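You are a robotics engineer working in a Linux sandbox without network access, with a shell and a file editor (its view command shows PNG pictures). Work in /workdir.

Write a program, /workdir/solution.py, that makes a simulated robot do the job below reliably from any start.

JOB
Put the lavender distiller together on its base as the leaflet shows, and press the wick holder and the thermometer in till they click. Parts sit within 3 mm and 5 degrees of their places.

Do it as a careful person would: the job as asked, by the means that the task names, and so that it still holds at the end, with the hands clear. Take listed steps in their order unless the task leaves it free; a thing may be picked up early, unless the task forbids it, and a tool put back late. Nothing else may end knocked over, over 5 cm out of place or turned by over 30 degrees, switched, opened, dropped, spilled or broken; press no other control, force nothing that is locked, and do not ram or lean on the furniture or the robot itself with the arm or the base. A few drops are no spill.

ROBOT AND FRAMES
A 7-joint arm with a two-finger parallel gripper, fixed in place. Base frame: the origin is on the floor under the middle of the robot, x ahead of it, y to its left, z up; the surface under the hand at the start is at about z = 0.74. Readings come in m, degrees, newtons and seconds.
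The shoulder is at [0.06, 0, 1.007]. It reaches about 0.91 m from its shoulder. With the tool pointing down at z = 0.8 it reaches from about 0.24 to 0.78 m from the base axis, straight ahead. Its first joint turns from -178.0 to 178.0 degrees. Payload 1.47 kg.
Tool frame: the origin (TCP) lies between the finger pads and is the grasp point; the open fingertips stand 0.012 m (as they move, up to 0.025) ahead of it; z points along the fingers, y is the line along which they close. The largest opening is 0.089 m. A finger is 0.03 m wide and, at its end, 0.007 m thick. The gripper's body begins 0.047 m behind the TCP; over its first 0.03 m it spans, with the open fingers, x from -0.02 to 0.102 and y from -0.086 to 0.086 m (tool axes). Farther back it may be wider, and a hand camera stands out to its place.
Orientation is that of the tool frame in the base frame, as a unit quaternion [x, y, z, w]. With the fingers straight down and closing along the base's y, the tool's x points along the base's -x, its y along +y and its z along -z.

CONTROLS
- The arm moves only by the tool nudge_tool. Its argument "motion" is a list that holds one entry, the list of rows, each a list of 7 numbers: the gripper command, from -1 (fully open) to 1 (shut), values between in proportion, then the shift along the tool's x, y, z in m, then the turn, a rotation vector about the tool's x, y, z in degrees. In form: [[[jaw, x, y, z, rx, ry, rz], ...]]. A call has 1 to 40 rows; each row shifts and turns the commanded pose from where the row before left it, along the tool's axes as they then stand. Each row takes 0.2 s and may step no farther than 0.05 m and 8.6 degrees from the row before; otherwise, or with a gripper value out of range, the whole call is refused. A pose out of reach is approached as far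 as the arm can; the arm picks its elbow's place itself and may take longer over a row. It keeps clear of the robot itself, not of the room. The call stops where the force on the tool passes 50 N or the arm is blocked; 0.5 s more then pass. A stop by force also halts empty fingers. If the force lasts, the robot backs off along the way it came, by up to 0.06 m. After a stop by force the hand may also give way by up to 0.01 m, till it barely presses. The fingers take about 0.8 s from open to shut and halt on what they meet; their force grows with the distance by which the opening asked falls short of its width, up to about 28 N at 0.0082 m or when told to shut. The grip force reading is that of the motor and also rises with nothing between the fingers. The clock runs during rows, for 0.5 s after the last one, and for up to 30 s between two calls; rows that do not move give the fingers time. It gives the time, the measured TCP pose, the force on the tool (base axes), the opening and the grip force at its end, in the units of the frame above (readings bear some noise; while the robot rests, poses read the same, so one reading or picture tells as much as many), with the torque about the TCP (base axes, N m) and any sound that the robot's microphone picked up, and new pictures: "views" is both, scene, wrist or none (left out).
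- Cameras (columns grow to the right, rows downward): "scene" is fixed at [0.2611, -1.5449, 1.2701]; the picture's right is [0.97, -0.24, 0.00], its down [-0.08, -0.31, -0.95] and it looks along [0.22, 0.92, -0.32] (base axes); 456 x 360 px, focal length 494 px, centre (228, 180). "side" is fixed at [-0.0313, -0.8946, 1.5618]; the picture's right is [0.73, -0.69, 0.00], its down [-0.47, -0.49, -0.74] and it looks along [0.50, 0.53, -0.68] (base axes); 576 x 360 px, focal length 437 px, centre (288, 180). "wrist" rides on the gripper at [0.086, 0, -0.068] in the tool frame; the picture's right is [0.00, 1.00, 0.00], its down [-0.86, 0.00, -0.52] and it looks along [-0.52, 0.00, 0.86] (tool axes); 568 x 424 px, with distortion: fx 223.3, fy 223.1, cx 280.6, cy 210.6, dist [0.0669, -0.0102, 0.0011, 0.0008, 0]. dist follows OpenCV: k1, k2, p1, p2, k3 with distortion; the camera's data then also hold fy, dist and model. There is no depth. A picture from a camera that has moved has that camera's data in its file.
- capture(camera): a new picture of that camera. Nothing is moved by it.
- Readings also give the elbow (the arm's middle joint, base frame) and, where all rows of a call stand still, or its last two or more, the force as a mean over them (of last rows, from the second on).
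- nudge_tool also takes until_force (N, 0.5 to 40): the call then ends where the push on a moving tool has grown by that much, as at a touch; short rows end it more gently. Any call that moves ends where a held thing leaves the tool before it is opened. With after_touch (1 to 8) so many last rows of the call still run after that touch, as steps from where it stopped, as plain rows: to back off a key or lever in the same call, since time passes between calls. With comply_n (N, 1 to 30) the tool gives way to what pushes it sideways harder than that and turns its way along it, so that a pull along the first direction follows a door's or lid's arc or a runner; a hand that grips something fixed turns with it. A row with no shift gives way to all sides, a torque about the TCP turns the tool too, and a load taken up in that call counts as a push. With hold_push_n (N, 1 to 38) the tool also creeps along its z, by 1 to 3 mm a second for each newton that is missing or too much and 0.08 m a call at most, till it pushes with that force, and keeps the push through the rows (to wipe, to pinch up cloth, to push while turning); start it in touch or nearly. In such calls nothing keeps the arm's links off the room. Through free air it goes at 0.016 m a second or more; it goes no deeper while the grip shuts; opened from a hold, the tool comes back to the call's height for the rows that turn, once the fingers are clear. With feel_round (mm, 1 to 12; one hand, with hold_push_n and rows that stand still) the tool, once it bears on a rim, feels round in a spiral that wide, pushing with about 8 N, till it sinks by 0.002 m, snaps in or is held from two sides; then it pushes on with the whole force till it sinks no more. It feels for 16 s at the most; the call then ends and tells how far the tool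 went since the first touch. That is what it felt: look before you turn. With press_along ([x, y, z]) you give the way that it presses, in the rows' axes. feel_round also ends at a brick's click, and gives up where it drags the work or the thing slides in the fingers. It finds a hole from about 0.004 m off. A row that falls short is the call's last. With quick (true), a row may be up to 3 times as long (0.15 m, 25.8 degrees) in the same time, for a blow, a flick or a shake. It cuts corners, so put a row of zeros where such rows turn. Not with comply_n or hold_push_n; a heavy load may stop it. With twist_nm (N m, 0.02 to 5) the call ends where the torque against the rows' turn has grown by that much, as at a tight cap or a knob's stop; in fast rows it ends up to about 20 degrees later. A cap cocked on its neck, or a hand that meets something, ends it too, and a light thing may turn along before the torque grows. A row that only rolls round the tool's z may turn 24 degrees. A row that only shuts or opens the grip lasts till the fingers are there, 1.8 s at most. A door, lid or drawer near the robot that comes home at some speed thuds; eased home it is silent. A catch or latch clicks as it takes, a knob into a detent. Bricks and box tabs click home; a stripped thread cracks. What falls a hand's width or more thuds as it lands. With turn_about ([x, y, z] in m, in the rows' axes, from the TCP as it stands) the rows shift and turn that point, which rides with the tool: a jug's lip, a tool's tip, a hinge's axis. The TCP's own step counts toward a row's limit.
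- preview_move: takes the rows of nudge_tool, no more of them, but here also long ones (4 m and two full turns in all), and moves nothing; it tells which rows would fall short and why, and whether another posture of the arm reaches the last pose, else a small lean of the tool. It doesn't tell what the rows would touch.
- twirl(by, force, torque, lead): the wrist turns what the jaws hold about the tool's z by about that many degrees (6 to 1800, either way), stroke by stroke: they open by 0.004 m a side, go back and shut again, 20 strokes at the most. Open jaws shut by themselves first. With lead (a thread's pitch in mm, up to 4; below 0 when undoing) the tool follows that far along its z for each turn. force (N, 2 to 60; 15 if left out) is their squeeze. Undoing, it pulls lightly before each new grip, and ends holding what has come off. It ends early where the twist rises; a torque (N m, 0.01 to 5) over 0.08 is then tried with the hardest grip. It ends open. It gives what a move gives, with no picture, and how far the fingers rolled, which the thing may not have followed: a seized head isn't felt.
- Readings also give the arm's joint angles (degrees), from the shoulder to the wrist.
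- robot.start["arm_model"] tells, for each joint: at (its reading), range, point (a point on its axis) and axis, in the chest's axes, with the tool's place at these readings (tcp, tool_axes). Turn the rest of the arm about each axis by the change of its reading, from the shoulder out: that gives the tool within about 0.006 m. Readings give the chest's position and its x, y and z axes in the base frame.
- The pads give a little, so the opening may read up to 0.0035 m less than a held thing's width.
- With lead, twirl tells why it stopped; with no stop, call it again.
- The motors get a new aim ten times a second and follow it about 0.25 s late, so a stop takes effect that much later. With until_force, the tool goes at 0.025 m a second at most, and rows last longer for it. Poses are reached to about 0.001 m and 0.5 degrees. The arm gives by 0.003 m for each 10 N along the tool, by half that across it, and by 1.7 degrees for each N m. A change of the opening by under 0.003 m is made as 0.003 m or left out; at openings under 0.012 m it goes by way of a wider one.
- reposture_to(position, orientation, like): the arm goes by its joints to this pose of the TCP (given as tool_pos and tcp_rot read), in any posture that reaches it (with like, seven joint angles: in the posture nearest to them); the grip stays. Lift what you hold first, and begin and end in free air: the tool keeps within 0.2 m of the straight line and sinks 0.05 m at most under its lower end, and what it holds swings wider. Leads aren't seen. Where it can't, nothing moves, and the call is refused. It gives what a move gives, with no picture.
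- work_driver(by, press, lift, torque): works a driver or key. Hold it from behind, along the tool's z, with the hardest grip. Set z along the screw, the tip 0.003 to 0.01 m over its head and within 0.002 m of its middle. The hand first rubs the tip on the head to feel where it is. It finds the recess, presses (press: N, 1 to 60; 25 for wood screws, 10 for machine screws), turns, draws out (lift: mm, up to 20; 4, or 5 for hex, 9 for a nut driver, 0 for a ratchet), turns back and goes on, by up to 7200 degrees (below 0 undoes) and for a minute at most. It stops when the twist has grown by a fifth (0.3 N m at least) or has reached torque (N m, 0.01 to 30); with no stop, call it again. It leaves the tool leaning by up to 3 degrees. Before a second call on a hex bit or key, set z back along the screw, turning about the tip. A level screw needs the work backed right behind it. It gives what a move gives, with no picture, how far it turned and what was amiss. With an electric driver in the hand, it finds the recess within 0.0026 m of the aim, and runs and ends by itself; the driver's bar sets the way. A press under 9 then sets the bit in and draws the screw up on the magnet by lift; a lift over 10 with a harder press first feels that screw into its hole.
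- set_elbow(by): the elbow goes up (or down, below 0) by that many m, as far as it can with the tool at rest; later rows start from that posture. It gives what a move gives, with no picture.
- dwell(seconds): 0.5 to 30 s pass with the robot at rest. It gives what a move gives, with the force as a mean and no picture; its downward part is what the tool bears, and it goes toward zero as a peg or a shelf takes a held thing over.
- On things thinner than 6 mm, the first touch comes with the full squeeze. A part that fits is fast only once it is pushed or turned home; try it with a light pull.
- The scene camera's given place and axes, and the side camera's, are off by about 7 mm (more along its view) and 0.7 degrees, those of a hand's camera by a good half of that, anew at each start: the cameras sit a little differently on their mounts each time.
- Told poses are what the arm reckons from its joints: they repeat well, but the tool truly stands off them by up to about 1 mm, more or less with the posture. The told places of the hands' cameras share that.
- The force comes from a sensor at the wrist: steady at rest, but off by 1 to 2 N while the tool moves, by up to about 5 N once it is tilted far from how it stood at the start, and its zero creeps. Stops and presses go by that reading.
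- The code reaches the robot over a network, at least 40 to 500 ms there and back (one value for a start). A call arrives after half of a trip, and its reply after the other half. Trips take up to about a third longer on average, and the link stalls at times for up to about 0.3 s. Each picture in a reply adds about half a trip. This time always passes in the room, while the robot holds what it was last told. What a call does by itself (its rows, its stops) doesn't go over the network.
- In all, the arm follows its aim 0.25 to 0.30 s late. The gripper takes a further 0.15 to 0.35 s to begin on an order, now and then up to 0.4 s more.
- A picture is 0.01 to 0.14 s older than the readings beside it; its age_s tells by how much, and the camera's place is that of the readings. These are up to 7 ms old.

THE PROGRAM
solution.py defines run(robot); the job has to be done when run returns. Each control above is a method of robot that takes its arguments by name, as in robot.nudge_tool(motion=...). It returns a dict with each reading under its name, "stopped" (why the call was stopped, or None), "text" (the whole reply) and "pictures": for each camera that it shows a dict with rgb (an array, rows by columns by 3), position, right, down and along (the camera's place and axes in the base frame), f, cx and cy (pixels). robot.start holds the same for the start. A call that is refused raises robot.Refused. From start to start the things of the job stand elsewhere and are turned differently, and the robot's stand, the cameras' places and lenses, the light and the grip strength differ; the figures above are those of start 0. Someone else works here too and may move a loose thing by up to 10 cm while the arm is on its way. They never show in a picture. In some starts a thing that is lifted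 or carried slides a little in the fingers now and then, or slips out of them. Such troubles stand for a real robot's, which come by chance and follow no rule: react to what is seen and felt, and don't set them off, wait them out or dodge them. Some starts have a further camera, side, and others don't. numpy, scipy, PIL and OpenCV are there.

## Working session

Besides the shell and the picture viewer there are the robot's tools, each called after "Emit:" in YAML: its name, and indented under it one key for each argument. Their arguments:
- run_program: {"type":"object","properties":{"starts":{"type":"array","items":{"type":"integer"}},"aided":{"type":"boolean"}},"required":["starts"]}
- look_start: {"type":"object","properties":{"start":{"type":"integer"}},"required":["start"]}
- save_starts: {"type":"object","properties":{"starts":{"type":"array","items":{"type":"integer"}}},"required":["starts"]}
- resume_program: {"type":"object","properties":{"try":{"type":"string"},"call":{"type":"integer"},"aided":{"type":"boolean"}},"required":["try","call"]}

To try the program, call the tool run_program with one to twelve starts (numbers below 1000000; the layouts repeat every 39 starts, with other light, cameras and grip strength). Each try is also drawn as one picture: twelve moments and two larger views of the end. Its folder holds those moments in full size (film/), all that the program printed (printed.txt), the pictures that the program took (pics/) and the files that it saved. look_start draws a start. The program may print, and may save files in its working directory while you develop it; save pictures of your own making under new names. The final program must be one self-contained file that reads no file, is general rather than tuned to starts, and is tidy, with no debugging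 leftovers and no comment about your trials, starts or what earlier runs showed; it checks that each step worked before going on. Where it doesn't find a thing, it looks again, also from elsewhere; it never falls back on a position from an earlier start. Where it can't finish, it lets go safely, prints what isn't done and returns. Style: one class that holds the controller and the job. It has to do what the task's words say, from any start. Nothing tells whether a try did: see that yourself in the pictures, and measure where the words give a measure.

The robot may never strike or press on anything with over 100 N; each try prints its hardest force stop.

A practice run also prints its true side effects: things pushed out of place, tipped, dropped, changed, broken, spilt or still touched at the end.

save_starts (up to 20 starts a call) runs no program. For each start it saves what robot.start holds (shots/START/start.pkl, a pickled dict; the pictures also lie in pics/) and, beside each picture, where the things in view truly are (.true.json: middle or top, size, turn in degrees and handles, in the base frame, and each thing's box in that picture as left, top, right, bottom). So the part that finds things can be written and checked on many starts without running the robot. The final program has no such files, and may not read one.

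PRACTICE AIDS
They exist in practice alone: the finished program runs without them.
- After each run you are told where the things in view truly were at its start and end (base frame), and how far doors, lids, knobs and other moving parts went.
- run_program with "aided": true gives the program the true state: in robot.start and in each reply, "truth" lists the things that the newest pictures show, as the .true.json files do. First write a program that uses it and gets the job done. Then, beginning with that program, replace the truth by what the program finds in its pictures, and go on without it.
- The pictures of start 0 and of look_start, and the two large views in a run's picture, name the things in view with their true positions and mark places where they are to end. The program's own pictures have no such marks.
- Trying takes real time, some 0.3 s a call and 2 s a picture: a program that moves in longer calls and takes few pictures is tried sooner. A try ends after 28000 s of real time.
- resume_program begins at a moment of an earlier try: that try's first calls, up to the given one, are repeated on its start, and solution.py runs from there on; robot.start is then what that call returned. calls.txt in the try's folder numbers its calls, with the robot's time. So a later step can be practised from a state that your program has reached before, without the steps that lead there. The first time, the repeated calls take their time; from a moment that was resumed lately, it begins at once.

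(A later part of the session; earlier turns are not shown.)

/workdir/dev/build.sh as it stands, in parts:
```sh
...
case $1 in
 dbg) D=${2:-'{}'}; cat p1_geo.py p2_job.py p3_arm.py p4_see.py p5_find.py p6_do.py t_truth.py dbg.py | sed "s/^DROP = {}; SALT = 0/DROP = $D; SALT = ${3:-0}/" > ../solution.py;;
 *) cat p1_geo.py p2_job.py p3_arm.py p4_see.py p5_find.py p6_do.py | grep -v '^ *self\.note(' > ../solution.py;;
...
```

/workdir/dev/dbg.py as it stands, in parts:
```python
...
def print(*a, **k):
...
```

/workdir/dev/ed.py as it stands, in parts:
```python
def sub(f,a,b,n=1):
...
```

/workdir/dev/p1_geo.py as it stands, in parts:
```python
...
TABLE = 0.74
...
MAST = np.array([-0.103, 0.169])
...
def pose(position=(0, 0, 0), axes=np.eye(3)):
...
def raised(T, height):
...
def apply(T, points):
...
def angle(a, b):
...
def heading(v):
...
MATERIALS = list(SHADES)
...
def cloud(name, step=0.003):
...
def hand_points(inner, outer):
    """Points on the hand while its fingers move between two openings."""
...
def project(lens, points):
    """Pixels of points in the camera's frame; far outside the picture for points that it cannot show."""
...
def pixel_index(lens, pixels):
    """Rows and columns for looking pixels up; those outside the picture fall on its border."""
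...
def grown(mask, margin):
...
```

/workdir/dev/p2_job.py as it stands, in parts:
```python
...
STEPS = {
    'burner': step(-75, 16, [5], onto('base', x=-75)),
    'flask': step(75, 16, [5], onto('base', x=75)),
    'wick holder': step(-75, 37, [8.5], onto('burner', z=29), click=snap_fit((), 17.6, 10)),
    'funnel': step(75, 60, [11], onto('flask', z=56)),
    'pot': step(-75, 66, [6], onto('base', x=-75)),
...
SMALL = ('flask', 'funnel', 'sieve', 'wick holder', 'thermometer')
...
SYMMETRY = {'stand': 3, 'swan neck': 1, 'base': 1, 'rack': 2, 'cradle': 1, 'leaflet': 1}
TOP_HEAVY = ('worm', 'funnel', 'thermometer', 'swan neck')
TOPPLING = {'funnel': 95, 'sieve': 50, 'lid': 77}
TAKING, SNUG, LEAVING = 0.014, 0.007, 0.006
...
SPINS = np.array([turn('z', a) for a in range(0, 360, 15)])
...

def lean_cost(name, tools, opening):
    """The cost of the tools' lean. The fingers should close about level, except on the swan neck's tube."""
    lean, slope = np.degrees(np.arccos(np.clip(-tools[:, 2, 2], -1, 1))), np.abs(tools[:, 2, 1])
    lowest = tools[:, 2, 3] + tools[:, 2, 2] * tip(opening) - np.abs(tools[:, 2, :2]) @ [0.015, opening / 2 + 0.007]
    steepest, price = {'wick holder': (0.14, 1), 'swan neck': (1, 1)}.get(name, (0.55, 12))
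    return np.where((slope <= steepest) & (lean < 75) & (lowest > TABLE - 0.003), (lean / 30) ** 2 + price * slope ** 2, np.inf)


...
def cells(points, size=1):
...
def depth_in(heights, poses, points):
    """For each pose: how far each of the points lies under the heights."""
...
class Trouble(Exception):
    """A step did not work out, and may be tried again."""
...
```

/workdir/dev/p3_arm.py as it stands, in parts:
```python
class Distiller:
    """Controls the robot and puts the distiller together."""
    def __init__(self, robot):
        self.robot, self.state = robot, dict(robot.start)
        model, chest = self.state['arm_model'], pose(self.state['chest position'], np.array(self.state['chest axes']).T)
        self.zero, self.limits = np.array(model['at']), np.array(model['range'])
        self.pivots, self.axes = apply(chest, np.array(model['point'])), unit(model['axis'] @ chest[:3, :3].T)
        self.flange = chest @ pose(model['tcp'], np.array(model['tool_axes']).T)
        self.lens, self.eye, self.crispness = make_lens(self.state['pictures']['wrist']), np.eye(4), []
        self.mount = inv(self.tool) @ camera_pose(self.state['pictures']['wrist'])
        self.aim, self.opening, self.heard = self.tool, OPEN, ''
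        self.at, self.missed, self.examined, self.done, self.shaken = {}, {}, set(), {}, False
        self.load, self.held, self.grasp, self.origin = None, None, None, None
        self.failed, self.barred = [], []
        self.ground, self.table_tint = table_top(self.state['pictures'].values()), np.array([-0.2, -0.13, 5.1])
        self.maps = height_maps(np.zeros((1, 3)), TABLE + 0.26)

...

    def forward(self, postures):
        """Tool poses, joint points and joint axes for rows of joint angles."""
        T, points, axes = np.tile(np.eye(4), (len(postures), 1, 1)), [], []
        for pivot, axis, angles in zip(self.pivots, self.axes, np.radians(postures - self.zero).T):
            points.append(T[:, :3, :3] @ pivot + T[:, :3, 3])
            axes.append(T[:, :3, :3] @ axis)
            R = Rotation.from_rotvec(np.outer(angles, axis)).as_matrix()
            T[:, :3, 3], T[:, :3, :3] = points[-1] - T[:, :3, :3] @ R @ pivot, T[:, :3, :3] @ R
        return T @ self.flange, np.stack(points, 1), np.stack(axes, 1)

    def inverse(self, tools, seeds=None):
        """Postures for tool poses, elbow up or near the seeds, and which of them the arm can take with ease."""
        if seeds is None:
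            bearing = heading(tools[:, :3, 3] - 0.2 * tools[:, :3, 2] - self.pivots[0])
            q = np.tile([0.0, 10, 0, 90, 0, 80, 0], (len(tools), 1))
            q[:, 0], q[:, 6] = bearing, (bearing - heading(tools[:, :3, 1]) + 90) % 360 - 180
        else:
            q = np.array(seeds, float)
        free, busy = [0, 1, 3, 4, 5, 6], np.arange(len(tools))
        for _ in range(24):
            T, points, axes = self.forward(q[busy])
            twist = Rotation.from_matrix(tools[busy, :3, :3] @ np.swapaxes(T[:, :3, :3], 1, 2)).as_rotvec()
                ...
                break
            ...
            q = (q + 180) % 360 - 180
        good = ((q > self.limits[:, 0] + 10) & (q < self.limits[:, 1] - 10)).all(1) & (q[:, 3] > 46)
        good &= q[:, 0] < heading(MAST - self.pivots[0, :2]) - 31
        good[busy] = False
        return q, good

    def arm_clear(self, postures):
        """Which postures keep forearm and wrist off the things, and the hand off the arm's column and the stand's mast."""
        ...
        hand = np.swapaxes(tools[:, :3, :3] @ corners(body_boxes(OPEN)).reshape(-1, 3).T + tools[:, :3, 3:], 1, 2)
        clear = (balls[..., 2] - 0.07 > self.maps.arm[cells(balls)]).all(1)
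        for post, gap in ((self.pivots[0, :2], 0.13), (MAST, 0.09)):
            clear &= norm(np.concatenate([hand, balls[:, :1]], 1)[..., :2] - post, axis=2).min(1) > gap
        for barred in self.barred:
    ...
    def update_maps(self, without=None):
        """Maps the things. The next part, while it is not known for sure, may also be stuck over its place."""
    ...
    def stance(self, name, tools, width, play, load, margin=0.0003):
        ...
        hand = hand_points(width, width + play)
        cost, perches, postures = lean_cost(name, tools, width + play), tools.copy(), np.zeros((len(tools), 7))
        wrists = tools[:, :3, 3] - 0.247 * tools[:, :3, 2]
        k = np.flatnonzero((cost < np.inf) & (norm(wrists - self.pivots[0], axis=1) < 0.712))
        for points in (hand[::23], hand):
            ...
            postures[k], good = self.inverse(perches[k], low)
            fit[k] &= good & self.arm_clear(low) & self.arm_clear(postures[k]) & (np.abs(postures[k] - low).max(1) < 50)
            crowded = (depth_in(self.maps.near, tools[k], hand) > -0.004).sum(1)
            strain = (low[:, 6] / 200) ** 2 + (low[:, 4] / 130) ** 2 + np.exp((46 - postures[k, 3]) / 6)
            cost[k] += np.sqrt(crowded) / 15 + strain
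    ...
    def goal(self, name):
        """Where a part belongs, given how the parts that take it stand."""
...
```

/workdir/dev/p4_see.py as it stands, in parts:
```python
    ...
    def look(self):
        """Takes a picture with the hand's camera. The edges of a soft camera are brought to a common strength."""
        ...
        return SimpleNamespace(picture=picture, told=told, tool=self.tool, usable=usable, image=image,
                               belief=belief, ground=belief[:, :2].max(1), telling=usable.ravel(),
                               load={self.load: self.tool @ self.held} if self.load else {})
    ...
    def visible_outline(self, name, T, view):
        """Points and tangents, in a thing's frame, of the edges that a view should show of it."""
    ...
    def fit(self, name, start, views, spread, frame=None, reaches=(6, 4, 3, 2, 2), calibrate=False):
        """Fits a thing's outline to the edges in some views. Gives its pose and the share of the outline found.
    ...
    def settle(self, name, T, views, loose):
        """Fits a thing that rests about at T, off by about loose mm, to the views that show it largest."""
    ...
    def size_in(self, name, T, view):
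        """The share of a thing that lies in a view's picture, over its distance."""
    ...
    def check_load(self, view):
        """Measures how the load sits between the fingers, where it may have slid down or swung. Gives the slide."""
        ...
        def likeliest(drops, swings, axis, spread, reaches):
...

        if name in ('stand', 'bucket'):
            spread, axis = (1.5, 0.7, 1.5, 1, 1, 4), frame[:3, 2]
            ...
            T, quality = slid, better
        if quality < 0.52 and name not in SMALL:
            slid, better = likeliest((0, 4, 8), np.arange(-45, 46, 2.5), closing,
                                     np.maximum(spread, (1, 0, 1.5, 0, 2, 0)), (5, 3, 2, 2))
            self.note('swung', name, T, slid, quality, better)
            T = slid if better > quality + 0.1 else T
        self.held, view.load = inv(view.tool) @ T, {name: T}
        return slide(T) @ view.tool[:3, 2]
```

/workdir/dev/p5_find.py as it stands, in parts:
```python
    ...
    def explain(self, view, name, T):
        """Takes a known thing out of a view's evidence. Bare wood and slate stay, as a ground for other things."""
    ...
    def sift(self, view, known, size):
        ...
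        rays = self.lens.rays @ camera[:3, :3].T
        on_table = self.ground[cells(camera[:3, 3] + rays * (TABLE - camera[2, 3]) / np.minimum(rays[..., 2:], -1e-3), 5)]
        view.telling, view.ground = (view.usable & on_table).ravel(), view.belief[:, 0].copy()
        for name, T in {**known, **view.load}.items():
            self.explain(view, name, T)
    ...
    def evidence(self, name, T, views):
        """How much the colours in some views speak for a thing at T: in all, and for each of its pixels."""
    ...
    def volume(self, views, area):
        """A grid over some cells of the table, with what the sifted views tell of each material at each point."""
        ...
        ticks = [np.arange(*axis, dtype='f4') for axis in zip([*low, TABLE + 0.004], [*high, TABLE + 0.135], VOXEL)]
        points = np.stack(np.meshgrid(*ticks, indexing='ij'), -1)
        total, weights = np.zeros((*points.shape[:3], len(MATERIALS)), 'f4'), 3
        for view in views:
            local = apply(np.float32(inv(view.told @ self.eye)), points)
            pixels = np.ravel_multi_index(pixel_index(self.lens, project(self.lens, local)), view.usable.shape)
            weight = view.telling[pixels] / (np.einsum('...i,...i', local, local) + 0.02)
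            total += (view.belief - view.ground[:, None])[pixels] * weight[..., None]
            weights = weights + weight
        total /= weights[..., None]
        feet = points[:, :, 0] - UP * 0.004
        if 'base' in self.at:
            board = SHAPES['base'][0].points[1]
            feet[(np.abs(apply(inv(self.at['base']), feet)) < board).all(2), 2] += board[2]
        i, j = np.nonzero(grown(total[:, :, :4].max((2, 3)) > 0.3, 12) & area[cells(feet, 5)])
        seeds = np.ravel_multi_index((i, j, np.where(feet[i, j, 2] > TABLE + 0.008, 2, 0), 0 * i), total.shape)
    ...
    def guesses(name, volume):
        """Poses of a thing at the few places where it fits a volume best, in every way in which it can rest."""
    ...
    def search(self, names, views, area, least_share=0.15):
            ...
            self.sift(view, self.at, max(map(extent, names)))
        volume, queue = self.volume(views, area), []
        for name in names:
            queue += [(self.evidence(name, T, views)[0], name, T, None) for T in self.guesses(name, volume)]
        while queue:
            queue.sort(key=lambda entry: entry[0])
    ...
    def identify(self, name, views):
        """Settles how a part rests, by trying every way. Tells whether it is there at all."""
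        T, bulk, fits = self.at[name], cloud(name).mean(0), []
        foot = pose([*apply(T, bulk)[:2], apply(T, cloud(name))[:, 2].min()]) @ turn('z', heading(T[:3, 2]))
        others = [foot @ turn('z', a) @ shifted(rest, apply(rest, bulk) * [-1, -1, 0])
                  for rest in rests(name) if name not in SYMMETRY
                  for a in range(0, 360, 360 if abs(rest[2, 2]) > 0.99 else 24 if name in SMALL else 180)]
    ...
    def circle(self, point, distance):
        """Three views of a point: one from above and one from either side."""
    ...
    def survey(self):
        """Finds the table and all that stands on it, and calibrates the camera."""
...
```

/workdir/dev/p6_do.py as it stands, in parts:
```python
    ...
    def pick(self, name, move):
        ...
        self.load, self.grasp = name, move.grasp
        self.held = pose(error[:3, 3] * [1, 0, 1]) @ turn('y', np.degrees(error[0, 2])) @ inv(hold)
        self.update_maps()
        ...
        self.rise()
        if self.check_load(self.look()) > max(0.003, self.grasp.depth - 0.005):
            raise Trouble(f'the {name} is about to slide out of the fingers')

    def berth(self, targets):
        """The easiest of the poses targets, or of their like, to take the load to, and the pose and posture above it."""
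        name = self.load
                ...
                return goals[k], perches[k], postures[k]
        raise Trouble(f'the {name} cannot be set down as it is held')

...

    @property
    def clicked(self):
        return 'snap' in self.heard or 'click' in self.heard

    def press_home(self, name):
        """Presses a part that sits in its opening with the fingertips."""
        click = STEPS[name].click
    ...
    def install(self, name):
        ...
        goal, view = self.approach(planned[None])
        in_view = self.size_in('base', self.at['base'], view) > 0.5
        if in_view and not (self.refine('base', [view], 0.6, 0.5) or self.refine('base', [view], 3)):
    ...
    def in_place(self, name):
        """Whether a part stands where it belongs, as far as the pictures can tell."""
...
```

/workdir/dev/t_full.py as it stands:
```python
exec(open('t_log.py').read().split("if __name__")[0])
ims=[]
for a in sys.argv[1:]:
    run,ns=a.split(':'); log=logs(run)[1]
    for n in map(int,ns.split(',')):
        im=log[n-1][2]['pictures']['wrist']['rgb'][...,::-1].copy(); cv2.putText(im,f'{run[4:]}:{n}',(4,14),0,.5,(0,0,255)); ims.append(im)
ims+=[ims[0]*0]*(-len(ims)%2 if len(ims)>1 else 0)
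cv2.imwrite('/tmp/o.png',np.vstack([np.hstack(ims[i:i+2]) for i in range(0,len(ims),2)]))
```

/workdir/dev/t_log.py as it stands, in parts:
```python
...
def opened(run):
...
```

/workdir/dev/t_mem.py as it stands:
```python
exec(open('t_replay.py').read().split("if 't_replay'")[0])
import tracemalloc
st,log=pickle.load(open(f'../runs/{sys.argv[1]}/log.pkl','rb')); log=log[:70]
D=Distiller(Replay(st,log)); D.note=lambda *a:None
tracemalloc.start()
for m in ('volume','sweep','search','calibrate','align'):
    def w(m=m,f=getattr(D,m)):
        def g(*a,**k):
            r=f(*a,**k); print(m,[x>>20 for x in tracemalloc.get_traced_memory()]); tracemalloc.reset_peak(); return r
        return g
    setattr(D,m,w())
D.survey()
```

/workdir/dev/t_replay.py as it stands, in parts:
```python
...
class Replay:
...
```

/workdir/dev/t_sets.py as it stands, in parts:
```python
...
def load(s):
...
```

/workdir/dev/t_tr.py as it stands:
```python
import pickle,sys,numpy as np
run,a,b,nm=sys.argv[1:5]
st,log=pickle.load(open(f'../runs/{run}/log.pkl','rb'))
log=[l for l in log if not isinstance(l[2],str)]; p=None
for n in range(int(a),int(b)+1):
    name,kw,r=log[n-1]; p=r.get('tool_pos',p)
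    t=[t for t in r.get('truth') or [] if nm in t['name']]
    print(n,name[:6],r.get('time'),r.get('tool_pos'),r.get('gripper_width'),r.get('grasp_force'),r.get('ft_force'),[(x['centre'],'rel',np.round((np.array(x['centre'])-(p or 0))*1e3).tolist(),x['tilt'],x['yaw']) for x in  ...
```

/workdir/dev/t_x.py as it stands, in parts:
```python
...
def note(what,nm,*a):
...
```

```bash
cd /workdir/dev; export OMP_NUM_THREADS=1; grep -n "plan helmet\|load helmet\|##\|plan basket\|load basket\|found helmet\|plan column\|plan sieve" ../runs/023_start26/notes.txt | cut -c1-190
```

```text
60:## the wick holder slipped out of the fingers
136:266 plan sieve True cost 1.4 lean 23 [ 72.  -1.   0. 139.   4.  18.  -6.]
151:## the bucket slipped out of the fingers
167:329 plan column True cost 0.7 lean 24 [ 29. -11.   0. 143.   2.  23.  -2.]
190:370 plan basket True cost 1.2 lean 23 [ 75. -21.   0. 152.   0.  25.   0.]
194:380 load basket moved [-0.3  0.   0.2] q 0.54 alt [-1.1 -0.   1.9] [0.  0.1 0. ] q 0.55  vs truth [-0.8 -0.2 -0.3] tilt 0.1/0.0
195:## the basket cannot be set down as it is held
196:382 load basket moved [-0.  -0.1  0.2] q 0.57 alt [ 0.5 -0.1 -0.5] [0.  0.5 0. ] q 0.59  vs truth [-1.  -0.4 -0.1] tilt 0.3/0.0
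199:389 plan basket True cost 1.2 lean 24 [ 75. -21.   0. 152.   0.  25.  -0.]
203:398 load basket moved [-0.3 -0.   0.3] q 0.34 alt [-2.2 -0.   5.5] [0.  0.4 0. ] q 0.46 SLID vs truth [ 1.2 -0.4 -6. ] tilt 0.3/0.0
205:## the basket cannot be set down as it is held
206:400 load basket moved [-0.8 -0.2  0. ] q 0.63 alt [-1.2 -0.2  0.1] [ 0.1 -0.8  0.1] q 0.65  vs truth [-1.1 -0.2 -0.4] tilt 0.6/1.0
209:407 plan basket True cost 1.2 lean 24 [ 75. -21.   0. 152.   1.  25.  -0.]
213:416 load basket moved [-0.2 -0.2  0. ] q 0.68 alt [-0.2 -0.2 -0.2] [ 0.1 -0.5  0.1] q 0.68  vs truth [-1.2 -0.1 -0.1] tilt 0.4/0.0
214:420 load basket moved [ 0.7  0.1 -0.1] q 0.66 alt [ 1.1  0.1 -0.6] [ 0.   0.3 -0. ] q 0.68  vs truth [-0.2  0.2 -0.8] tilt 0.2/0.0
237:459 plan helmet True cost 1.2 lean 23 [56. 27.  0. 91.  3. 38. -6.]
241:469 load helmet moved [ 1.3 -0.3 -0.4] q 0.55 alt [ 1.2 -0.4 -0.3] [0.3 0.6 0.1] q 0.57  vs truth [-0.6 -0.2 -0.2] tilt 0.6/0.0
242:## the helmet cannot be set down as it is held
243:471 load helmet moved [ 0.3  0.1 -0.4] q 0.58 alt [ 0.5  0.1 -1.4] [-0.1 -0.4 -0.1] q 0.59  vs truth [-0.1  0.4 -0.9] tilt 0.1/1.0
246:478 plan helmet True cost 1.2 lean 24 [56. 27.  0. 92.  3. 36. -6.]
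250:487 load helmet moved [ 0.9  0.  -0.5] q 0.57 alt [ 1.3  0.1 -1.7] [-0.1 -0.  -0. ] q 0.59  vs truth [-0.8 -0.2 -0.4] tilt 0.4/0.0
251:## the helmet cannot be set down as it is held
252:489 load helmet moved [ 0.3  0.1 -0.4] q 0.59 alt [ 0.5  0.2 -1.3] [-0.2 -0.4 -0.1] q 0.59  vs truth [-0.1 -0.3 -1.5] tilt 0.4/0.0
255:496 plan helmet True cost 1.2 lean 24 [56. 27.  0. 93.  3. 36. -6.]
259:## the helmet slipped out of the fingers
260:513 found helmet 24751 e 2.5 q 0.41 at [421.3 523. ] tilt 129 vs truth [-1.2 -0.3 -0.5] tilt 130
264:522 plan helmet True cost 4.1 lean 52 [ 61.  19.   0. 134.  20. -26. -11.]
268:533 load helmet moved [0.1 0.1 0.1] q 0.24 alt [ 0.6 -0.2  1.2] [ 0.1 -3.3 -0.2] q 0.31  vs truth [-3.4 -0.7 -0.7] tilt 127.4/129.0
270:## the helmet cannot be set down as it is held
271:535 load helmet moved [ 0.1 -0.2 -0.2] q 0.24 alt [-1.1 -0.2  0.9] [ 0.2  0.8 -0.4] q 0.27  vs truth [-3.2  0.4 -0.8] tilt 127.0/129.0
275:542 plan helmet True cost 4.1 lean 51 [ 59.  18.   0. 134.  11. -24.  -6.]
279:551 load helmet moved [-0.2 -0.2  0.2] q 0.26 alt [-0.7 -0.3  0.7] [ 0.3  0.4 -0.6] q 0.31  vs truth [-3.7 -0.3  0.4] tilt 126.6/129.0
281:## the helmet cannot be set down as it is held
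282:553 load helmet moved [-0.1 -0.2  0.1] q 0.31 alt [-0.7 -0.2  0.6] [ 0.3  0.1 -0.5] q 0.30  vs truth [-3.7 -0.1  0.9] tilt 126.4/129.0
286:560 plan helmet True cost 4.1 lean 52 [ 55.  18.   0. 135.  -2. -26.   1.]
290:569 load helmet moved [ 0.6 -0.1 -0.6] q 0.49 alt [ 1.1 -0.1 -1. ] [ 0.1  0.2 -0.1] q 0.52  vs truth [-2.   0.1 -0.2] tilt 128.1/128.0
292:## DBG ABORT the helmet cannot be set down as it is held
293:571 load helmet moved [ 0.   0.  -0.3] q 0.50 alt [ 0.3  0.  -0.6] [-0. -0.  0.] q 0.51  vs truth [-2.   0.2  0.2] tilt 128.2/128.0
297:## Not done: helmet, swan neck, thermometer
298:## calls 579 pics 177 real 1340 cpu 156 sim 1145.3 eye [-1.1  1.6  4.5] [ 0.3 -0.   0.1]
```

```bash
cd /workdir/dev; export OMP_NUM_THREADS=1; cat > t_berth.py <<'E'
exec(open('t_log.py').read().split("if __name__")[0])
run=sys.argv[1]; D,log=opened(run); notes,eye,ground=pickle.load(open(f'../runs/{run}/notes.pkl','rb')); D.eye=eye; D.ground=ground
for n in map(int,sys.argv[2:]):
    m=[x for x in notes if x[0]==n and x[1]=='load'][-1]; name=m[2]; D.at=dict(m[4]); D.held=m[3][1]; D.grasp=m[3][5]; D.load=name; D.examined=set(STEPS)
    D.done={o:None for o in STEPS if o in D.at and D.in_place(o)}; D.update_maps()
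    goals=(D.goal(name)[None,None]@SPINS[::24//SYMMETRY.get(name,24)]).reshape(-1,4,4); tools=goals@inv(D.held)
    hand=hand_points(D.grasp.width,D.grasp.width+LEAVING); load=apply(D.held,cloud(name,.008))
    wr=norm(tools[:,:3,3]-.247*tools[:,:3,2]-D.pivots[0],axis=1); k=np.argsort(wr)[:3]
    lift=depth_in(D.maps.loose,tools[k],np.vstack([hand,load])).max(1); per=raised(tools[k],np.maximum(lift+.012,.03))
    low,g=D.inverse(tools[k]); hi,g2=D.inverse(per,low)
    print(n,name,wr[k]*1e3,'lean',lean_cost(name,tools[k],D.grasp.width+LEAVING),'depth',depth_in(D.maps.tight,tools[k],hand).max(1)*1e3,'lift',lift*1e3,g,g2,low[:,3],hi[:,3],D.arm_clear(low),D.arm_clear(hi))
    try: D.berth(D.goal(name)[None]); print('ok')
    except Trouble as t: print(t)
E
python3 t_berth.py 023_start26 380 398 416 469 487 533 569
```

```text
380 basket [693.7 696.6 698.6] lean [0.6 0.6 0.6] depth [-1.4 -3.5 -1.5] lift [48.4 48.4 48.4] [ True  True  True] [False False False] [58.2 56.4 55.3] [44.9 42.  39.9] [ True  True  True] [ True  True  True]
the basket cannot be set down as it is held
398 basket [690.9 693.9 695.9] lean [0.7 0.7 0.7] depth [-1.5 -3.6 -3.6] lift [48.4 48.4 48.4] [ True  True  True] [ True False False] [59.8 58.  56.8] [47.3 44.7 42.7] [ True  True  True] [ True  True  True]
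ok
416 basket [690.4 693.4 695.5] lean [0.7 0.7 0.7] depth [-1.1 -3.1 -3.2] lift [48.4 48.4 48.4] [ True  True  True] [ True False False] [60.  58.3 57.1] [47.7 45.2 43.2] [ True  True  True] [ True  True  True]
ok
469 helmet [704.1 707.  709.3] lean [0.6 0.6 0.6] depth [-40.4 -40.4 -40.4] lift [16.9 16.9 16.9] [ True  True  True] [False False False] [52.  49.8 48. ] [42.9 39.7 36.8] [ True  True  True] [ True  True  True]
the helmet cannot be set down as it is held
487 helmet [701.1 704.4 706.3] lean [0.6 0.6 0.6] depth [-40.1 -40.1 -40.1] lift [16.9 16.9 16.9] [ True  True  True] [False False False] [53.9 51.7 50.3] [45.7 42.6 40.6] [ True  True  True] [ True  True  True]
the helmet cannot be set down as it is held
533 helmet [525.4 534.4 540.6] lean [inf inf inf] depth [ 44.1  52.8 -20.5] lift [60.9 58.4 44.4] [False  True  True] [False  True  True] [100.1  88.9  89.5] [100.4  86.3  88. ] [ True  True  True] [ True  True  True]
the helmet cannot be set down as it is held
569 helmet [526.6 535.9 541.2] lean [inf inf inf] depth [ 44.2  52.6 -20. ] lift [61.1 58.3 44.7] [False  True  True] [False  True  True] [99.9 88.6 89.2] [100.1  86.1  87.6] [ True  True  True] [ True  True  True]
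the helmet cannot be set down as it is held
```

```bash
cd /workdir/dev; export OMP_NUM_THREADS=1; sed -n 106,124p ../runs/023_start33/notes.txt | cut -c1-200; grep -c sink ../runs/02[023]_start*/notes.txt | tr '\n' ' '; echo; for f in ../runs/02[023]_start*/notes.txt; do awk -v f=$f '/ sink /{n=$3; if($4 ~ /^[a-z]/) n=n" "$4; c[n]++} END{for(k in c) if(c[k]>1 && !(k=="wick holder" && c[k]<=4)) printf "%s %s:%d; ", substr(f,9,11), k, c[k]}' $f; done
```

```text
203 width stand 15.6 of 15.9
205 load stand moved [-0.5 -0.1  0.2] q 0.09 alt [-4.3  0.5 -1. ] [-0.1 -0.5  4.9] q 0.13 SLID vs truth [  0.8  14.8 -17. ] tilt 0.5/18.0
205 swung stand [-48.6 -32.9  21.2] [-22.3  32.8   0.8] q 0.09 -> 0.18
207 load stand moved [-0.3 -0.1  0.1] q 0.12 alt [-3.2 -0.1  2.6] [ 0.4 -0.3  4.8] q 0.13  vs truth [  1.2  14.4 -16.5] tilt 0.5/17.0
207 swung stand [-24.9 -44.9  17.2] [-30.3  16.3  -0.6] q 0.12 -> 0.22
207 refine base moved [-0.1  0.4  0. ] [ 0.2 -0.1 -0. ] q 0.73 e 0.0 vs truth [-0.   0.7 -0.3]
209 sink stand [-0.2  0.4 14.9] [0.2, -0.3, -1.2] [0.0, 0.12, 0.01]
211 load stand moved [-0.   0.   0.3] q 0.10 alt [-2.7  0.4 -2.9] [-3.  -0.2  4.5] q 0.16 SLID vs truth [-28.4   6.8 -19.3] tilt 0.2/42.0
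211 swung stand [24.  44.6 16.7] [ 29.1 -16.3   1.2] q 0.10 -> 0.21
212 sink stand [-0.3  0.3 10.9] [-0.1, -0.4, 0.8] [0.01, -0.04, -0.01]
214 sink stand [ 0.   0.2 11. ] [0.3, -0.2, 0.3] [-0.03, -0.06, -0.01]
216 sink stand [ 0.4  0.3 10.8] [-0.1, -0.3, 0.3] [-0.02, -0.06, -0.02]
218 sink stand [ 0.2  0.4 10.5] [0.9, -0.5, -1.2] [0.0, 0.01, -0.01]
220 sink stand [ 0.2  0.5 10.6] [-0.2, -0.3, -1.0] [0.03, -0.04, -0.02]
222 sink stand [ 0.1  1.  10.5] [-0.4, 0.1, -0.9] [0.03, 0.01, -0.01]
224 sink stand [ 0.1  0.7 10.8] [-0.4, -0.1, -0.3] [0.04, -0.07, 0.01]
226 load stand moved [ 0.2  0.7 -0. ] q 0.22 alt [-0.4  1.8 -0.2] [-1.4  0.3  0.4] q 0.26 SLID vs truth [-11.3  -0.5  -4. ] tilt 0.5/18.0
226 swung stand [14.6 23.7  0.6] [14.4 -9.4  2.4] q 0.22 -> 0.81
227 sink stand [0.5 2.2 7.6] [0.5, 2.0, -1.5] [0.2, -0.03, -0.03]
../runs/020_start1/notes.txt:4 ../runs/020_start16/notes.txt:25 ../runs/020_start17/notes.txt:22 ../runs/020_start18/notes.txt:26 ../runs/020_start4/notes.txt:19 ../runs/020_start8/notes.txt:18 ../runs/022_start20/notes.txt:18 ../runs/022_start21/notes.txt:1 ../runs/022_start23/notes.txt:23 ../runs/022_start25/notes.txt:17 ../runs/022_start27/notes.txt:20 ../runs/022_start28/notes.txt:24 ../runs/022_start29/notes.txt:7 ../runs/022_start40/notes.txt:12 ../runs/023_start26/notes.txt:28 ../runs/023_start28/notes.txt:17 ../runs/023_start30/notes.txt:17 ../runs/023_start31/notes.txt:2 ../runs/023_start32/notes.txt:2 ../runs/023_start33/notes.txt:28 ../runs/023_start34/notes.txt:18 ../runs/023_start36/notes.txt:19 ../runs/023_start37/notes.txt:18 
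020_start16 sieve:5; 020_start16 lid:2; 020_start16 wick holder:5; 020_start17 stand:2; 020_start17 lid:3; 020_start18 sieve:9; 020_start4/ lid:2; 022_start23 lid:5; 022_start25 wick holder:5; 022_start27 sieve:2; 022_start27 helmet:2; 022_start28 sieve:2; 022_start28 swan neck:3; 022_start28 helmet:6; 022_start40 wick holder:6; 023_start26 basket:3; 023_start26 lid:6; 023_start26 helmet:5; 023_start33 sieve:2; 023_start33 stand:10; 023_start36 swan neck:2; 
```

```bash
cd /workdir/dev; export OMP_NUM_THREADS=1; sed -n 101,106p ../runs/023_start33/notes.txt | cut -c1-200; sed -n 198,207p ../runs/023_start33/trace.txt | cut -c1-170; python3 t_tr.py 023_start33 198 212 stand | cut -c1-200; python3 t_full.py 023_start33:201,205,207,211
```

```text
194 placed pot free [0.4 0.3 1.1] tilt 0.3 q 0.69 true [-73.9  -0.5  66.4] tilt 0.0 seen [-75.   -0.1  66. ]
194 refine pot moved [0.1 0.2 0.8] [-0.2  0.2  0. ] q 0.68 e 2.8 vs truth [ 1.4 -0.2  0.3]
194 plan stand True cost 1.1 lean 0 [-25.  20.   0.  89.  -0.  71. -61.]
199 refine stand moved [-0.1  0.7  0.1] [ 0.3  0.2 -0. ] q 0.81 e 2.8 vs truth [-0.1  0.6 -0.8]
201 refine stand moved [ 0.4 -0.   0.5] [-0.2 -0.  -0.1] q 0.81 e 2.8 vs truth [ 0.3  0.7 -0.3]
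203 width stand 15.6 of 15.9
198 reposture_to t=459.1 real=0.8 p=[0.5799, -0.2464, 0.9761] w=0.0296 F=[-0.2, 0.2, 0.3] q=[-24.8, 20.2, -0.5, 89.3, -0.3, 70.5, -61.0]   
199 capture t=0.0 real=1.1 p=None w=None F=None q=None   
200 nudge_tool t=465.1 real=3.1 p=[0.5801, -0.2469, 0.8733] w=0.0296 F=[-0.1, -0.2, 0.6] q=[-25.1, 25.6, -0.4, 98.6, 0.5, 56.1, -61.6] 6  
201 capture t=0.0 real=0.9 p=None w=None F=None q=None   
202 nudge_tool t=469.2 real=2.1 p=[0.5798, -0.2462, 0.8486] w=0.0296 F=[-0.3, -0.4, 0.9] q=[-25.1, 27.4, -0.4, 100.2, 0.5, 52.7, -61.6] 3.5  
203 nudge_tool t=470.8 real=1.1 p=[0.5799, -0.2464, 0.8489] w=0.0156 F=[0.0, -1.1, 0.9] q=[-24.8, 27.4, -0.6, 100.0, 0.0, 52.9, -61.1]   
204 nudge_tool t=473.9 real=3.2 p=[0.5803, -0.2466, 0.9759] w=0.0189 F=[-0.2, -0.1, -1.6] q=[-24.8, 20.6, -0.6, 88.7, 0.1, 71.1, -61.2]   
205 capture t=0.0 real=1.1 p=None w=None F=None q=None   
206 reposture_to t=479.5 real=5.0 p=[0.5155, -0.0333, 0.9766] w=0.0172 F=[0.0, -0.2, -1.2] q=[-13.5, -2.6, 9.1, 118.2, 0.5, 64.6, -66.1]   
207 capture t=0.0 real=1.1 p=None w=None F=None q=None   
198 repost 459.1 [0.5799, -0.2464, 0.9761] 0.0296 0.1 [-0.2, 0.2, 0.3] [([0.603, -0.279, 0.791], 'rel', [23.0, -33.0, -185.0], 0, 156.0)]  
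199 captur None None None None None [([0.603, -0.279, 0.791], 'rel', [23.0, -33.0, -185.0], 0, 156.0)]  
200 nudge_ 465.1 [0.5801, -0.2469, 0.8733] 0.0296 0.1 [-0.1, -0.2, 0.6] [([0.603, -0.279, 0.791], 'rel', [23.0, -32.0, -82.0], 0, 156.0)]  
201 captur None None None None None [([0.603, -0.279, 0.791], 'rel', [23.0, -32.0, -82.0], 0, 156.0)]  
202 nudge_ 469.2 [0.5798, -0.2462, 0.8486] 0.0296 0.0 [-0.3, -0.4, 0.9] [([0.603, -0.279, 0.791], 'rel', [23.0, -33.0, -58.0], 0, 156.0)]  
203 nudge_ 470.8 [0.5799, -0.2464, 0.8489] 0.0156 27.9 [0.0, -1.1, 0.9] [([0.603, -0.278, 0.791], 'rel', [23.0, -32.0, -58.0], 0, 158.0)]  
204 nudge_ 473.9 [0.5803, -0.2466, 0.9759] 0.0189 7.1 [-0.2, -0.1, -1.6] [([0.591, -0.263, 0.901], 'rel', [11.0, -16.0, -75.0], 23, 159.0)]  
205 captur None None None None None [([0.594, -0.267, 0.902], 'rel', [14.0, -20.0, -74.0], 18, 158.0)]  
206 repost 479.5 [0.5155, -0.0333, 0.9766] 0.0172 28.0 [0.0, -0.2, -1.2] [([0.537, -0.046, 0.903], 'rel', [22.0, -13.0, -74.0], 17, -176.0)]  
207 captur None None None None None [([0.537, -0.046, 0.903], 'rel', [22.0, -13.0, -74.0], 17, -176.0)]  
208 nudge_ 490.2 [0.5099, -0.0412, 0.8767] 0.0168 27.9 [1.1, 0.3, -0.6] [([0.558, -0.017, 0.823], 'rel', [48.0, 24.0, -54.0], 41, -176.0)]  
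209 nudge_ 492.0 [0.5101, -0.0412, 0.8754] 0.0168 28.5 [0.2, -0.3, -1.2] [([0.559, -0.017, 0.823], 'rel', [49.0, 24.0, -52.0], 42, -178.0)]  stopped in row 5: the force on the tool changed by as much 
210 nudge_ 493.2 [0.5103, -0.0414, 0.8773] 0.0168 28.3 [0.1, -0.2, -1.0] [([0.56, -0.017, 0.825], 'rel', [50.0, 24.0, -52.0], 42, -178.0)]  
211 captur None None None None None [([0.56, -0.017, 0.825], 'rel', [50.0, 24.0, -52.0], 42, -178.0)]  
212 nudge_ 499.3 [0.5144, -0.0336, 0.8744] 0.0163 28.3 [-0.1, -0.4, 0.8] [([0.556, -0.04, 0.816], 'rel', [42.0, -6.0, -58.0], 18, -177.0)]  stopped in row 11: the force on the tool changed by as much 
```

View /tmp/o.png

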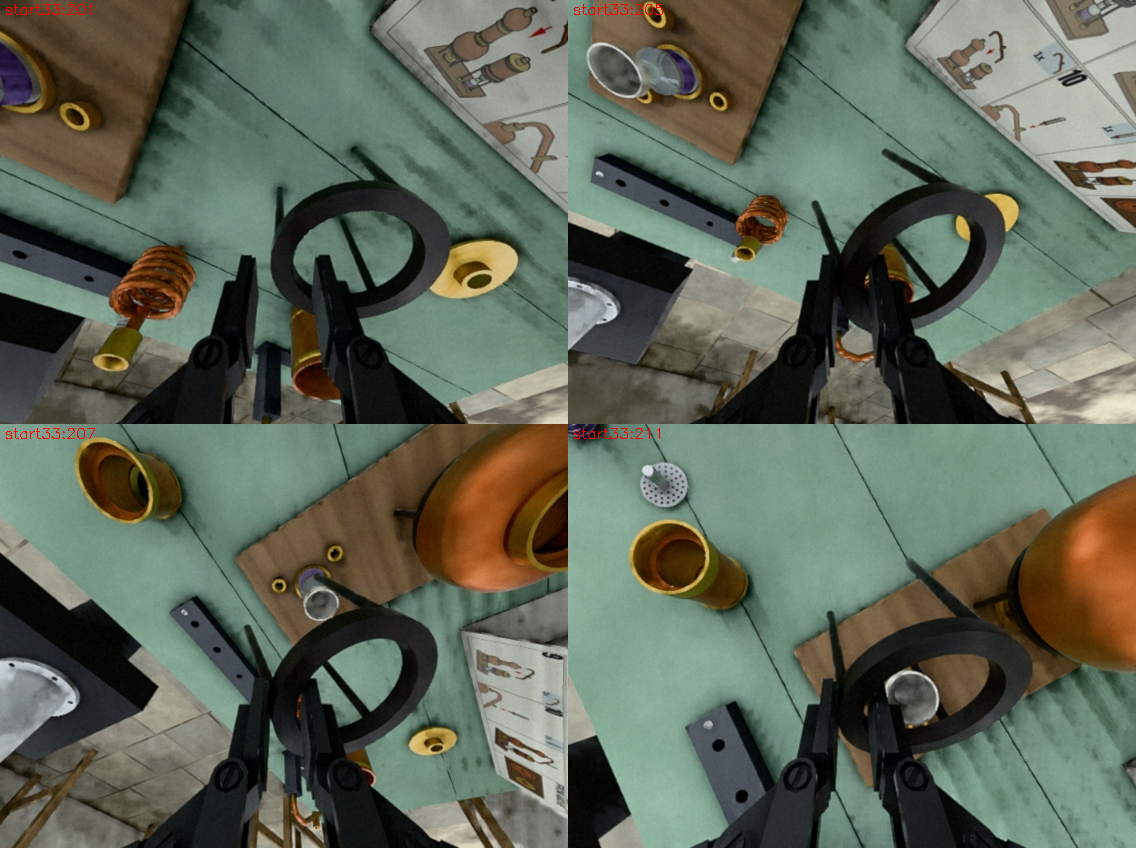

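```bash
cd /workdir/dev; export OMP_NUM_THREADS=1; python3 - <<'E'
exec(open('ed.py').read())
# --- reach slack
sub('p2_job.py','''def lean_cost(name, tools, opening):''','''def lean_cost(name, tools, opening, slack=0):''')
sub('p2_job.py','''    return np.where((slope <= steepest) & (lean < 75) & (lowest > TABLE - 0.003), (lean / 30) ** 2 + price * slope ** 2, np.inf)''',
'''    fit = (slope <= steepest + 0.08 * slack) & (lean < 75 + 8 * slack) & (lowest > TABLE - 0.003 - 0.002 * slack)
    return np.where(fit, (lean / 30) ** 2 + price * slope ** 2, np.inf)''')
sub('p3_arm.py','''        good = ((q > self.limits[:, 0] + 10) & (q < self.limits[:, 1] - 10)).all(1) & (q[:, 3] > 46)
        good &= q[:, 0] < heading(MAST - self.pivots[0, :2]) - 31
''','''        good = np.minimum(q - self.limits[:, 0], self.limits[:, 1] - q).min(1) > 10 - 5 * self.slack
        good &= (q[:, 3] > 46 - 11 * self.slack) & (q[:, 0] < heading(MAST - self.pivots[0, :2]) - 31 + self.slack)
''')
sub('p3_arm.py','''    def forward(self, postures):''','''    @property
    def slack(self):
        """Plans keep a reserve to all limits. It may be spent once a part is held, never quite as was planned."""
        return int(self.load is not None)

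    def forward(self, postures):''')
sub('p3_arm.py','''        cost, perches, postures = lean_cost(name, tools, width + play), tools.copy(), np.zeros((len(tools), 7))
''','''        cost = lean_cost(name, tools, width + play, self.slack)
        perches, postures = tools.copy(), np.zeros((len(tools), 7))
''')
sub('p3_arm.py','axis=1) < 0.712))','axis=1) < 0.712 + 0.01 * self.slack))')
sub('p3_arm.py','''(balls[..., 2] - 0.07 > self''','''(balls[..., 2] - 0.07 + 0.008 * self.slack > self''')
sub('p3_arm.py','''axis=2).min(1) > gap''','''axis=2).min(1) > gap - 0.008 * self.slack''')
sub('p3_arm.py','''            fit[k] &= good & self.arm_clear(low) & self.arm_clear(postures[k]) & (np.abs(postures[k] - low).max(1) < 50)
''','''            fit[k] &= good & self.arm_clear(low) & self.arm_clear(postures[k])
            fit[k] &= np.abs(postures[k] - low).max(1) < 50 + 15 * self.slack
''')
sub('p6_do.py','''        raise Trouble(f'the {name} cannot be set down as it is held')''','''        self.failed.append(self.origin @ inv(self.taken))
        raise Trouble(f'the {name} cannot be set down as it is held')''')
sub('p3_arm.py','self.load, self.held, self.grasp, self.origin = None, None, None, None','self.load = self.grasp = self.held = self.taken = self.origin = None')
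sub('p6_do.py','''        self.held = pose(error[:3, 3]''','''        self.held = self.taken = pose(error[:3, 3]''')
# --- sag
sub('p4_see.py','''        if quality < 0.52 and name not in SMALL:
            slid, better = likeliest((0, 4, 8), np.arange(-45, 46, 2.5), closing,
                                     np.maximum(spread, (1, 0, 1.5, 0, 2, 0)), (5, 3, 2, 2))
            self.note('swung', name, T, slid, quality, better)
            T = slid if better > quality + 0.1 else T
''','''        for axis in (closing, level) if name in BY_WALL else () if name in SMALL else [closing]:
            if quality < 0.52:
                slid, better = likeliest((0, 4, 8), np.arange(-45, 46, 2.5), axis,
                                         np.maximum(spread, (1, 0, 1.5, 2 * (axis is level), 2, 0)), (5, 3, 2, 2))
                self.note('swung', name, T, slid, quality, better)
                if better > quality + 0.1:
                    T, quality = slid, better
''')
sub('p4_see.py',"if name in ('stand', 'bucket'):","if name in BY_WALL:")
sub('p2_job.py',"TOP_HEAVY = ","BY_WALL = ('stand', 'bucket')\nTOP_HEAVY = ")
sub('p6_do.py','''        in_view = self.size_in('base',''','''        if angle(self.held[1, :3], self.taken[1, :3]) > 10:
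            raise Trouble(f'the {name} hangs askew in the fingers')
        in_view = self.size_in('base',''')
sub('p6_do.py','''                self.check_load(self.look())
                target = goal @ inv(self.held)
''','''                self.check_load(self.look())
                target = goal @ inv(self.held)
                if norm((target - self.aim)[:3, :3]) > 0.17:
                    raise Trouble(f'the {name} turned in the fingers')
''')
# --- memory, table edge
sub('p4_see.py','''belief=belief, ground=belief[:, :2].max(1), telling=usable.ravel(),''','''belief=np.float16(belief), ground=belief[:, :2].max(1), telling=usable.flatten(),''')
sub('p5_find.py','''        on_table = self.ground[cells(camera[:3, 3] + rays * (TABLE - camera[2, 3]) / np.minimum(rays[..., 2:], -1e-3), 5)]
        view.telling, view.ground = (view.usable & on_table).ravel(), view.belief[:, 0].copy()
''','''        hits = camera[:3, 3] + rays * (TABLE - camera[2, 3]) / np.minimum(rays[..., 2:], -1e-3)
        on_table = grown(self.ground, 1)[cells(hits, 5)]
        view.telling, view.ground = (view.usable & on_table).ravel(), np.float32(view.belief[:, 0])
''')
sub('p5_find.py','''        points = np.stack(np.meshgrid(*ticks, indexing='ij'), -1)
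        total, weights = np.zeros((*points.shape[:3], len(MATERIALS)), 'f4'), 3
        for view in views:
            local = apply(np.float32(inv(view.told @ self.eye)), points)
            pixels = np.ravel_multi_index(pixel_index(self.lens, project(self.lens, local)), view.usable.shape)
            weight = view.telling[pixels] / (np.einsum('...i,...i', local, local) + 0.02)
            total += (view.belief - view.ground[:, None])[pixels] * weight[..., None]
            weights = weights + weight
        total /= weights[..., None]
''','''        points = np.stack(np.meshgrid(*ticks, indexing='ij'), -1)
        total, weights = np.zeros((*points.shape[:3], len(MATERIALS)), 'f4'), np.full(points.shape[:3], 3, 'f4')
        for view in views:
            back, telling = np.float32(inv(view.told @ self.eye)), view.belief - view.ground[:, None]
            for k in np.array_split(np.arange(len(points)), 12):
                local = apply(back, points[k])
                pixels = np.ravel_multi_index(pixel_index(self.lens, project(self.lens, local)), view.usable.shape)
                weight = view.telling[pixels] / (np.einsum('...i,...i', local, local) + 0.02)
                total[k] += telling[pixels] * weight[..., None]
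                weights[k] += weight
        total /= weights[..., None]
''')
sub('p5_find.py','''& area[cells(feet, 5)])''','''& grown(area, 1)[cells(feet, 5)])''')
sub('p5_find.py','''        volume, queue = self.volume(views, area), []
        for name in names:
            queue += [(self.evidence(name, T, views)[0], name, T, None) for T in self.guesses(name, volume)]
''','''        queue = [(self.evidence(name, T, views)[0], name, T, None) for volume in [self.volume(views, area)]
                 for name in names for T in self.guesses(name, volume)]
''')
sub('p5_find.py','''        T, bulk, fits = self.at[name], cloud(name).mean(0), []
''','''        T, bulk, fits = self.at[name], cloud(name).mean(0), []
        for view, other in product(views, set(STEPS) & set(self.at) - {name}):
            self.explain(view, other, self.at[other])
''')
E
./build.sh dbg; python3 t_berth.py 023_start26 380 469 487 533 569 | grep -v wr | cut -c1-60; cat t_load.py; python3 t_mem.py 023_start32 | tail -5; python3 t_x.py 023_start32 | tail -3
```

```text
1932 ../solution.py
380 basket [693.7 696.6 698.6] lean [0.6 0.6 0.6] depth [-1.
ok
469 helmet [704.1 707.  709.3] lean [0.6 0.6 0.6] depth [-40
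ok
487 helmet [701.1 704.4 706.3] lean [0.6 0.6 0.6] depth [-40
ok
533 helmet [525.4 534.4 540.6] lean [inf inf inf] depth [ 44
ok
569 helmet [526.6 535.9 541.2] lean [inf inf inf] depth [ 44
ok
exec(open('t_log.py').read().split("if __name__")[0])
only=os.environ.get('N')
for run in sys.argv[1:]:
    D,log=opened(run); notes,eye,ground=pickle.load(open(f'../runs/{run}/notes.pkl','rb')); D.eye=eye; D.ground=ground; last=None
    for n,what,name,a,at in notes:
        if what=='plan': last=None
        if what!='load' or only and name not in only: continue
        D.load,D.held,D.grasp,D.at=name,a[0] if last is None else last,a[5],dict(at); v=view_at(D,log,n); q=[]
        D.note=lambda w,_,*b: q.append('%s %.2f/%.2f'%(w,b[2],b[4] if w=='load' else b[3]))
        t=time.process_time(); s=D.check_load(v); last=D.held; T=v.tool@D.held; tr=v.truth.get(name)
        if len(q)>1 or only: print(run[4:],n,name,*q,'slide %.1f'%(s*1e3),*(['err',(apply(T,middle(name))-apply(tr,middle(name)))*1e3@v.tool[:3,:3],'tilt %.1f/%.1f'%(angle(T[:3,2],UP),angle(tr[:3,2],UP))] if tr is not None else []),'%.1fs'%(time.process_time()-t))
volume [137, 179]
search [90, 143]
search [90, 90]
align [147, 171]
calibrate [103, 154]
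guess tilt 0 [ 433.  -381.5    2.5] total 598 e 1.5 q 0.34
found tilt 0 [ 433.  -381.5    2.5] total 598 e 1.5 q 0.34
true (np.float32(-0.026977539), np.float64(-0.0006131258877840909)) 0.64005076660026 ground [False False False  True  True  True  True]
```

```bash
cd /workdir/dev; export OMP_NUM_THREADS=1; cat > t_x2.py <<'E'
exec(open('t_replay.py').read().split("if 't_replay'")[0])
ims=[]
for run in sys.argv[1:]:
    st,log=pickle.load(open(f'../runs/{run}/log.pkl','rb'))
    D=Distiller(Replay(st,log[:70]))
    def note(what,nm,*a):
        if what in('found',) and nm=='leaflet': print(what,a[0][:3,3]*1e3,heading(a[0][:3,0]),'total %d e %.1f q %.2f'%a[1:4])
    D.note=note
    def cal(views):
        T=D.at['leaflet']; vs=sorted(views,key=lambda v:-D.size_in('leaflet',T,v))[:2]
        T2,q=D.settle('leaflet',T,views,10); print('again',T2[:3,3]*1e3,heading(T2[:3,0]),q)
        for v in vs:
            im=v.picture['rgb'][...,::-1].copy()
            for TT,c in ((T,(0,0,255)),(T2,(255,0,0))):
                p,_=D.visible_outline('leaflet',TT,v)
                for u in project(D.lens,apply(inv(v.told@D.eye)@TT,p)): cv2.circle(im,tuple(u.astype(int)),1,c,-1)
            ims.append(im)
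        raise KeyError
    D.calibrate=cal
    try: D.survey()
    except KeyError: pass
cv2.imwrite('/tmp/o.png',np.vstack([np.hstack(ims[i:i+2]) for i in range(0,len(ims),2)]))
E
python3 t_x2.py 023_start32 023_start30; N=stand python3 t_load.py 023_start33
```

```text
found [ 816.4 -585.5  741.8] 157.79731701404367 total 48794 e 2.4 q 0.24
again [ 819.8 -580.8  742. ] 159.0269977640111 0.24501570216347104
found [991.9  56.9 741.1] 179.68698651336973 total 11080 e 2.1 q 0.26
again [989.7  53.7 740.9] 179.9248264130279 0.3816039973728344
start33 205 stand load 0.09/0.13 swung 0.09/0.18 swung 0.09/0.80 slide 5.6 err [ 0.9 -0.2 -1.6] tilt 17.6/18.0 3.5s
start33 207 stand load 0.84/0.84 slide 0.0 err [ 1.3 -0.3 -1.4] tilt 17.5/17.0 0.2s
start33 211 stand load 0.13/0.18 swung 0.13/0.24 swung 0.24/0.28 slide 2.9 err [ 6.1 -7.3  4.2] tilt 50.5/42.0 3.7s
start33 226 stand load 0.08/0.11 swung 0.08/0.18 swung 0.08/0.35 slide 0.2 err [1.3 2.9 0.5] tilt 14.4/18.0 3.9s
start33 264 stand load 0.38/0.74 slide 0.1 err [0.6 0.  0.4] tilt 0.2/0.0 0.4s
start33 266 stand load 0.74/0.74 slide 0.1 err [ 1.3 -0.6 -0.3] tilt 0.3/0.0 0.1s
```

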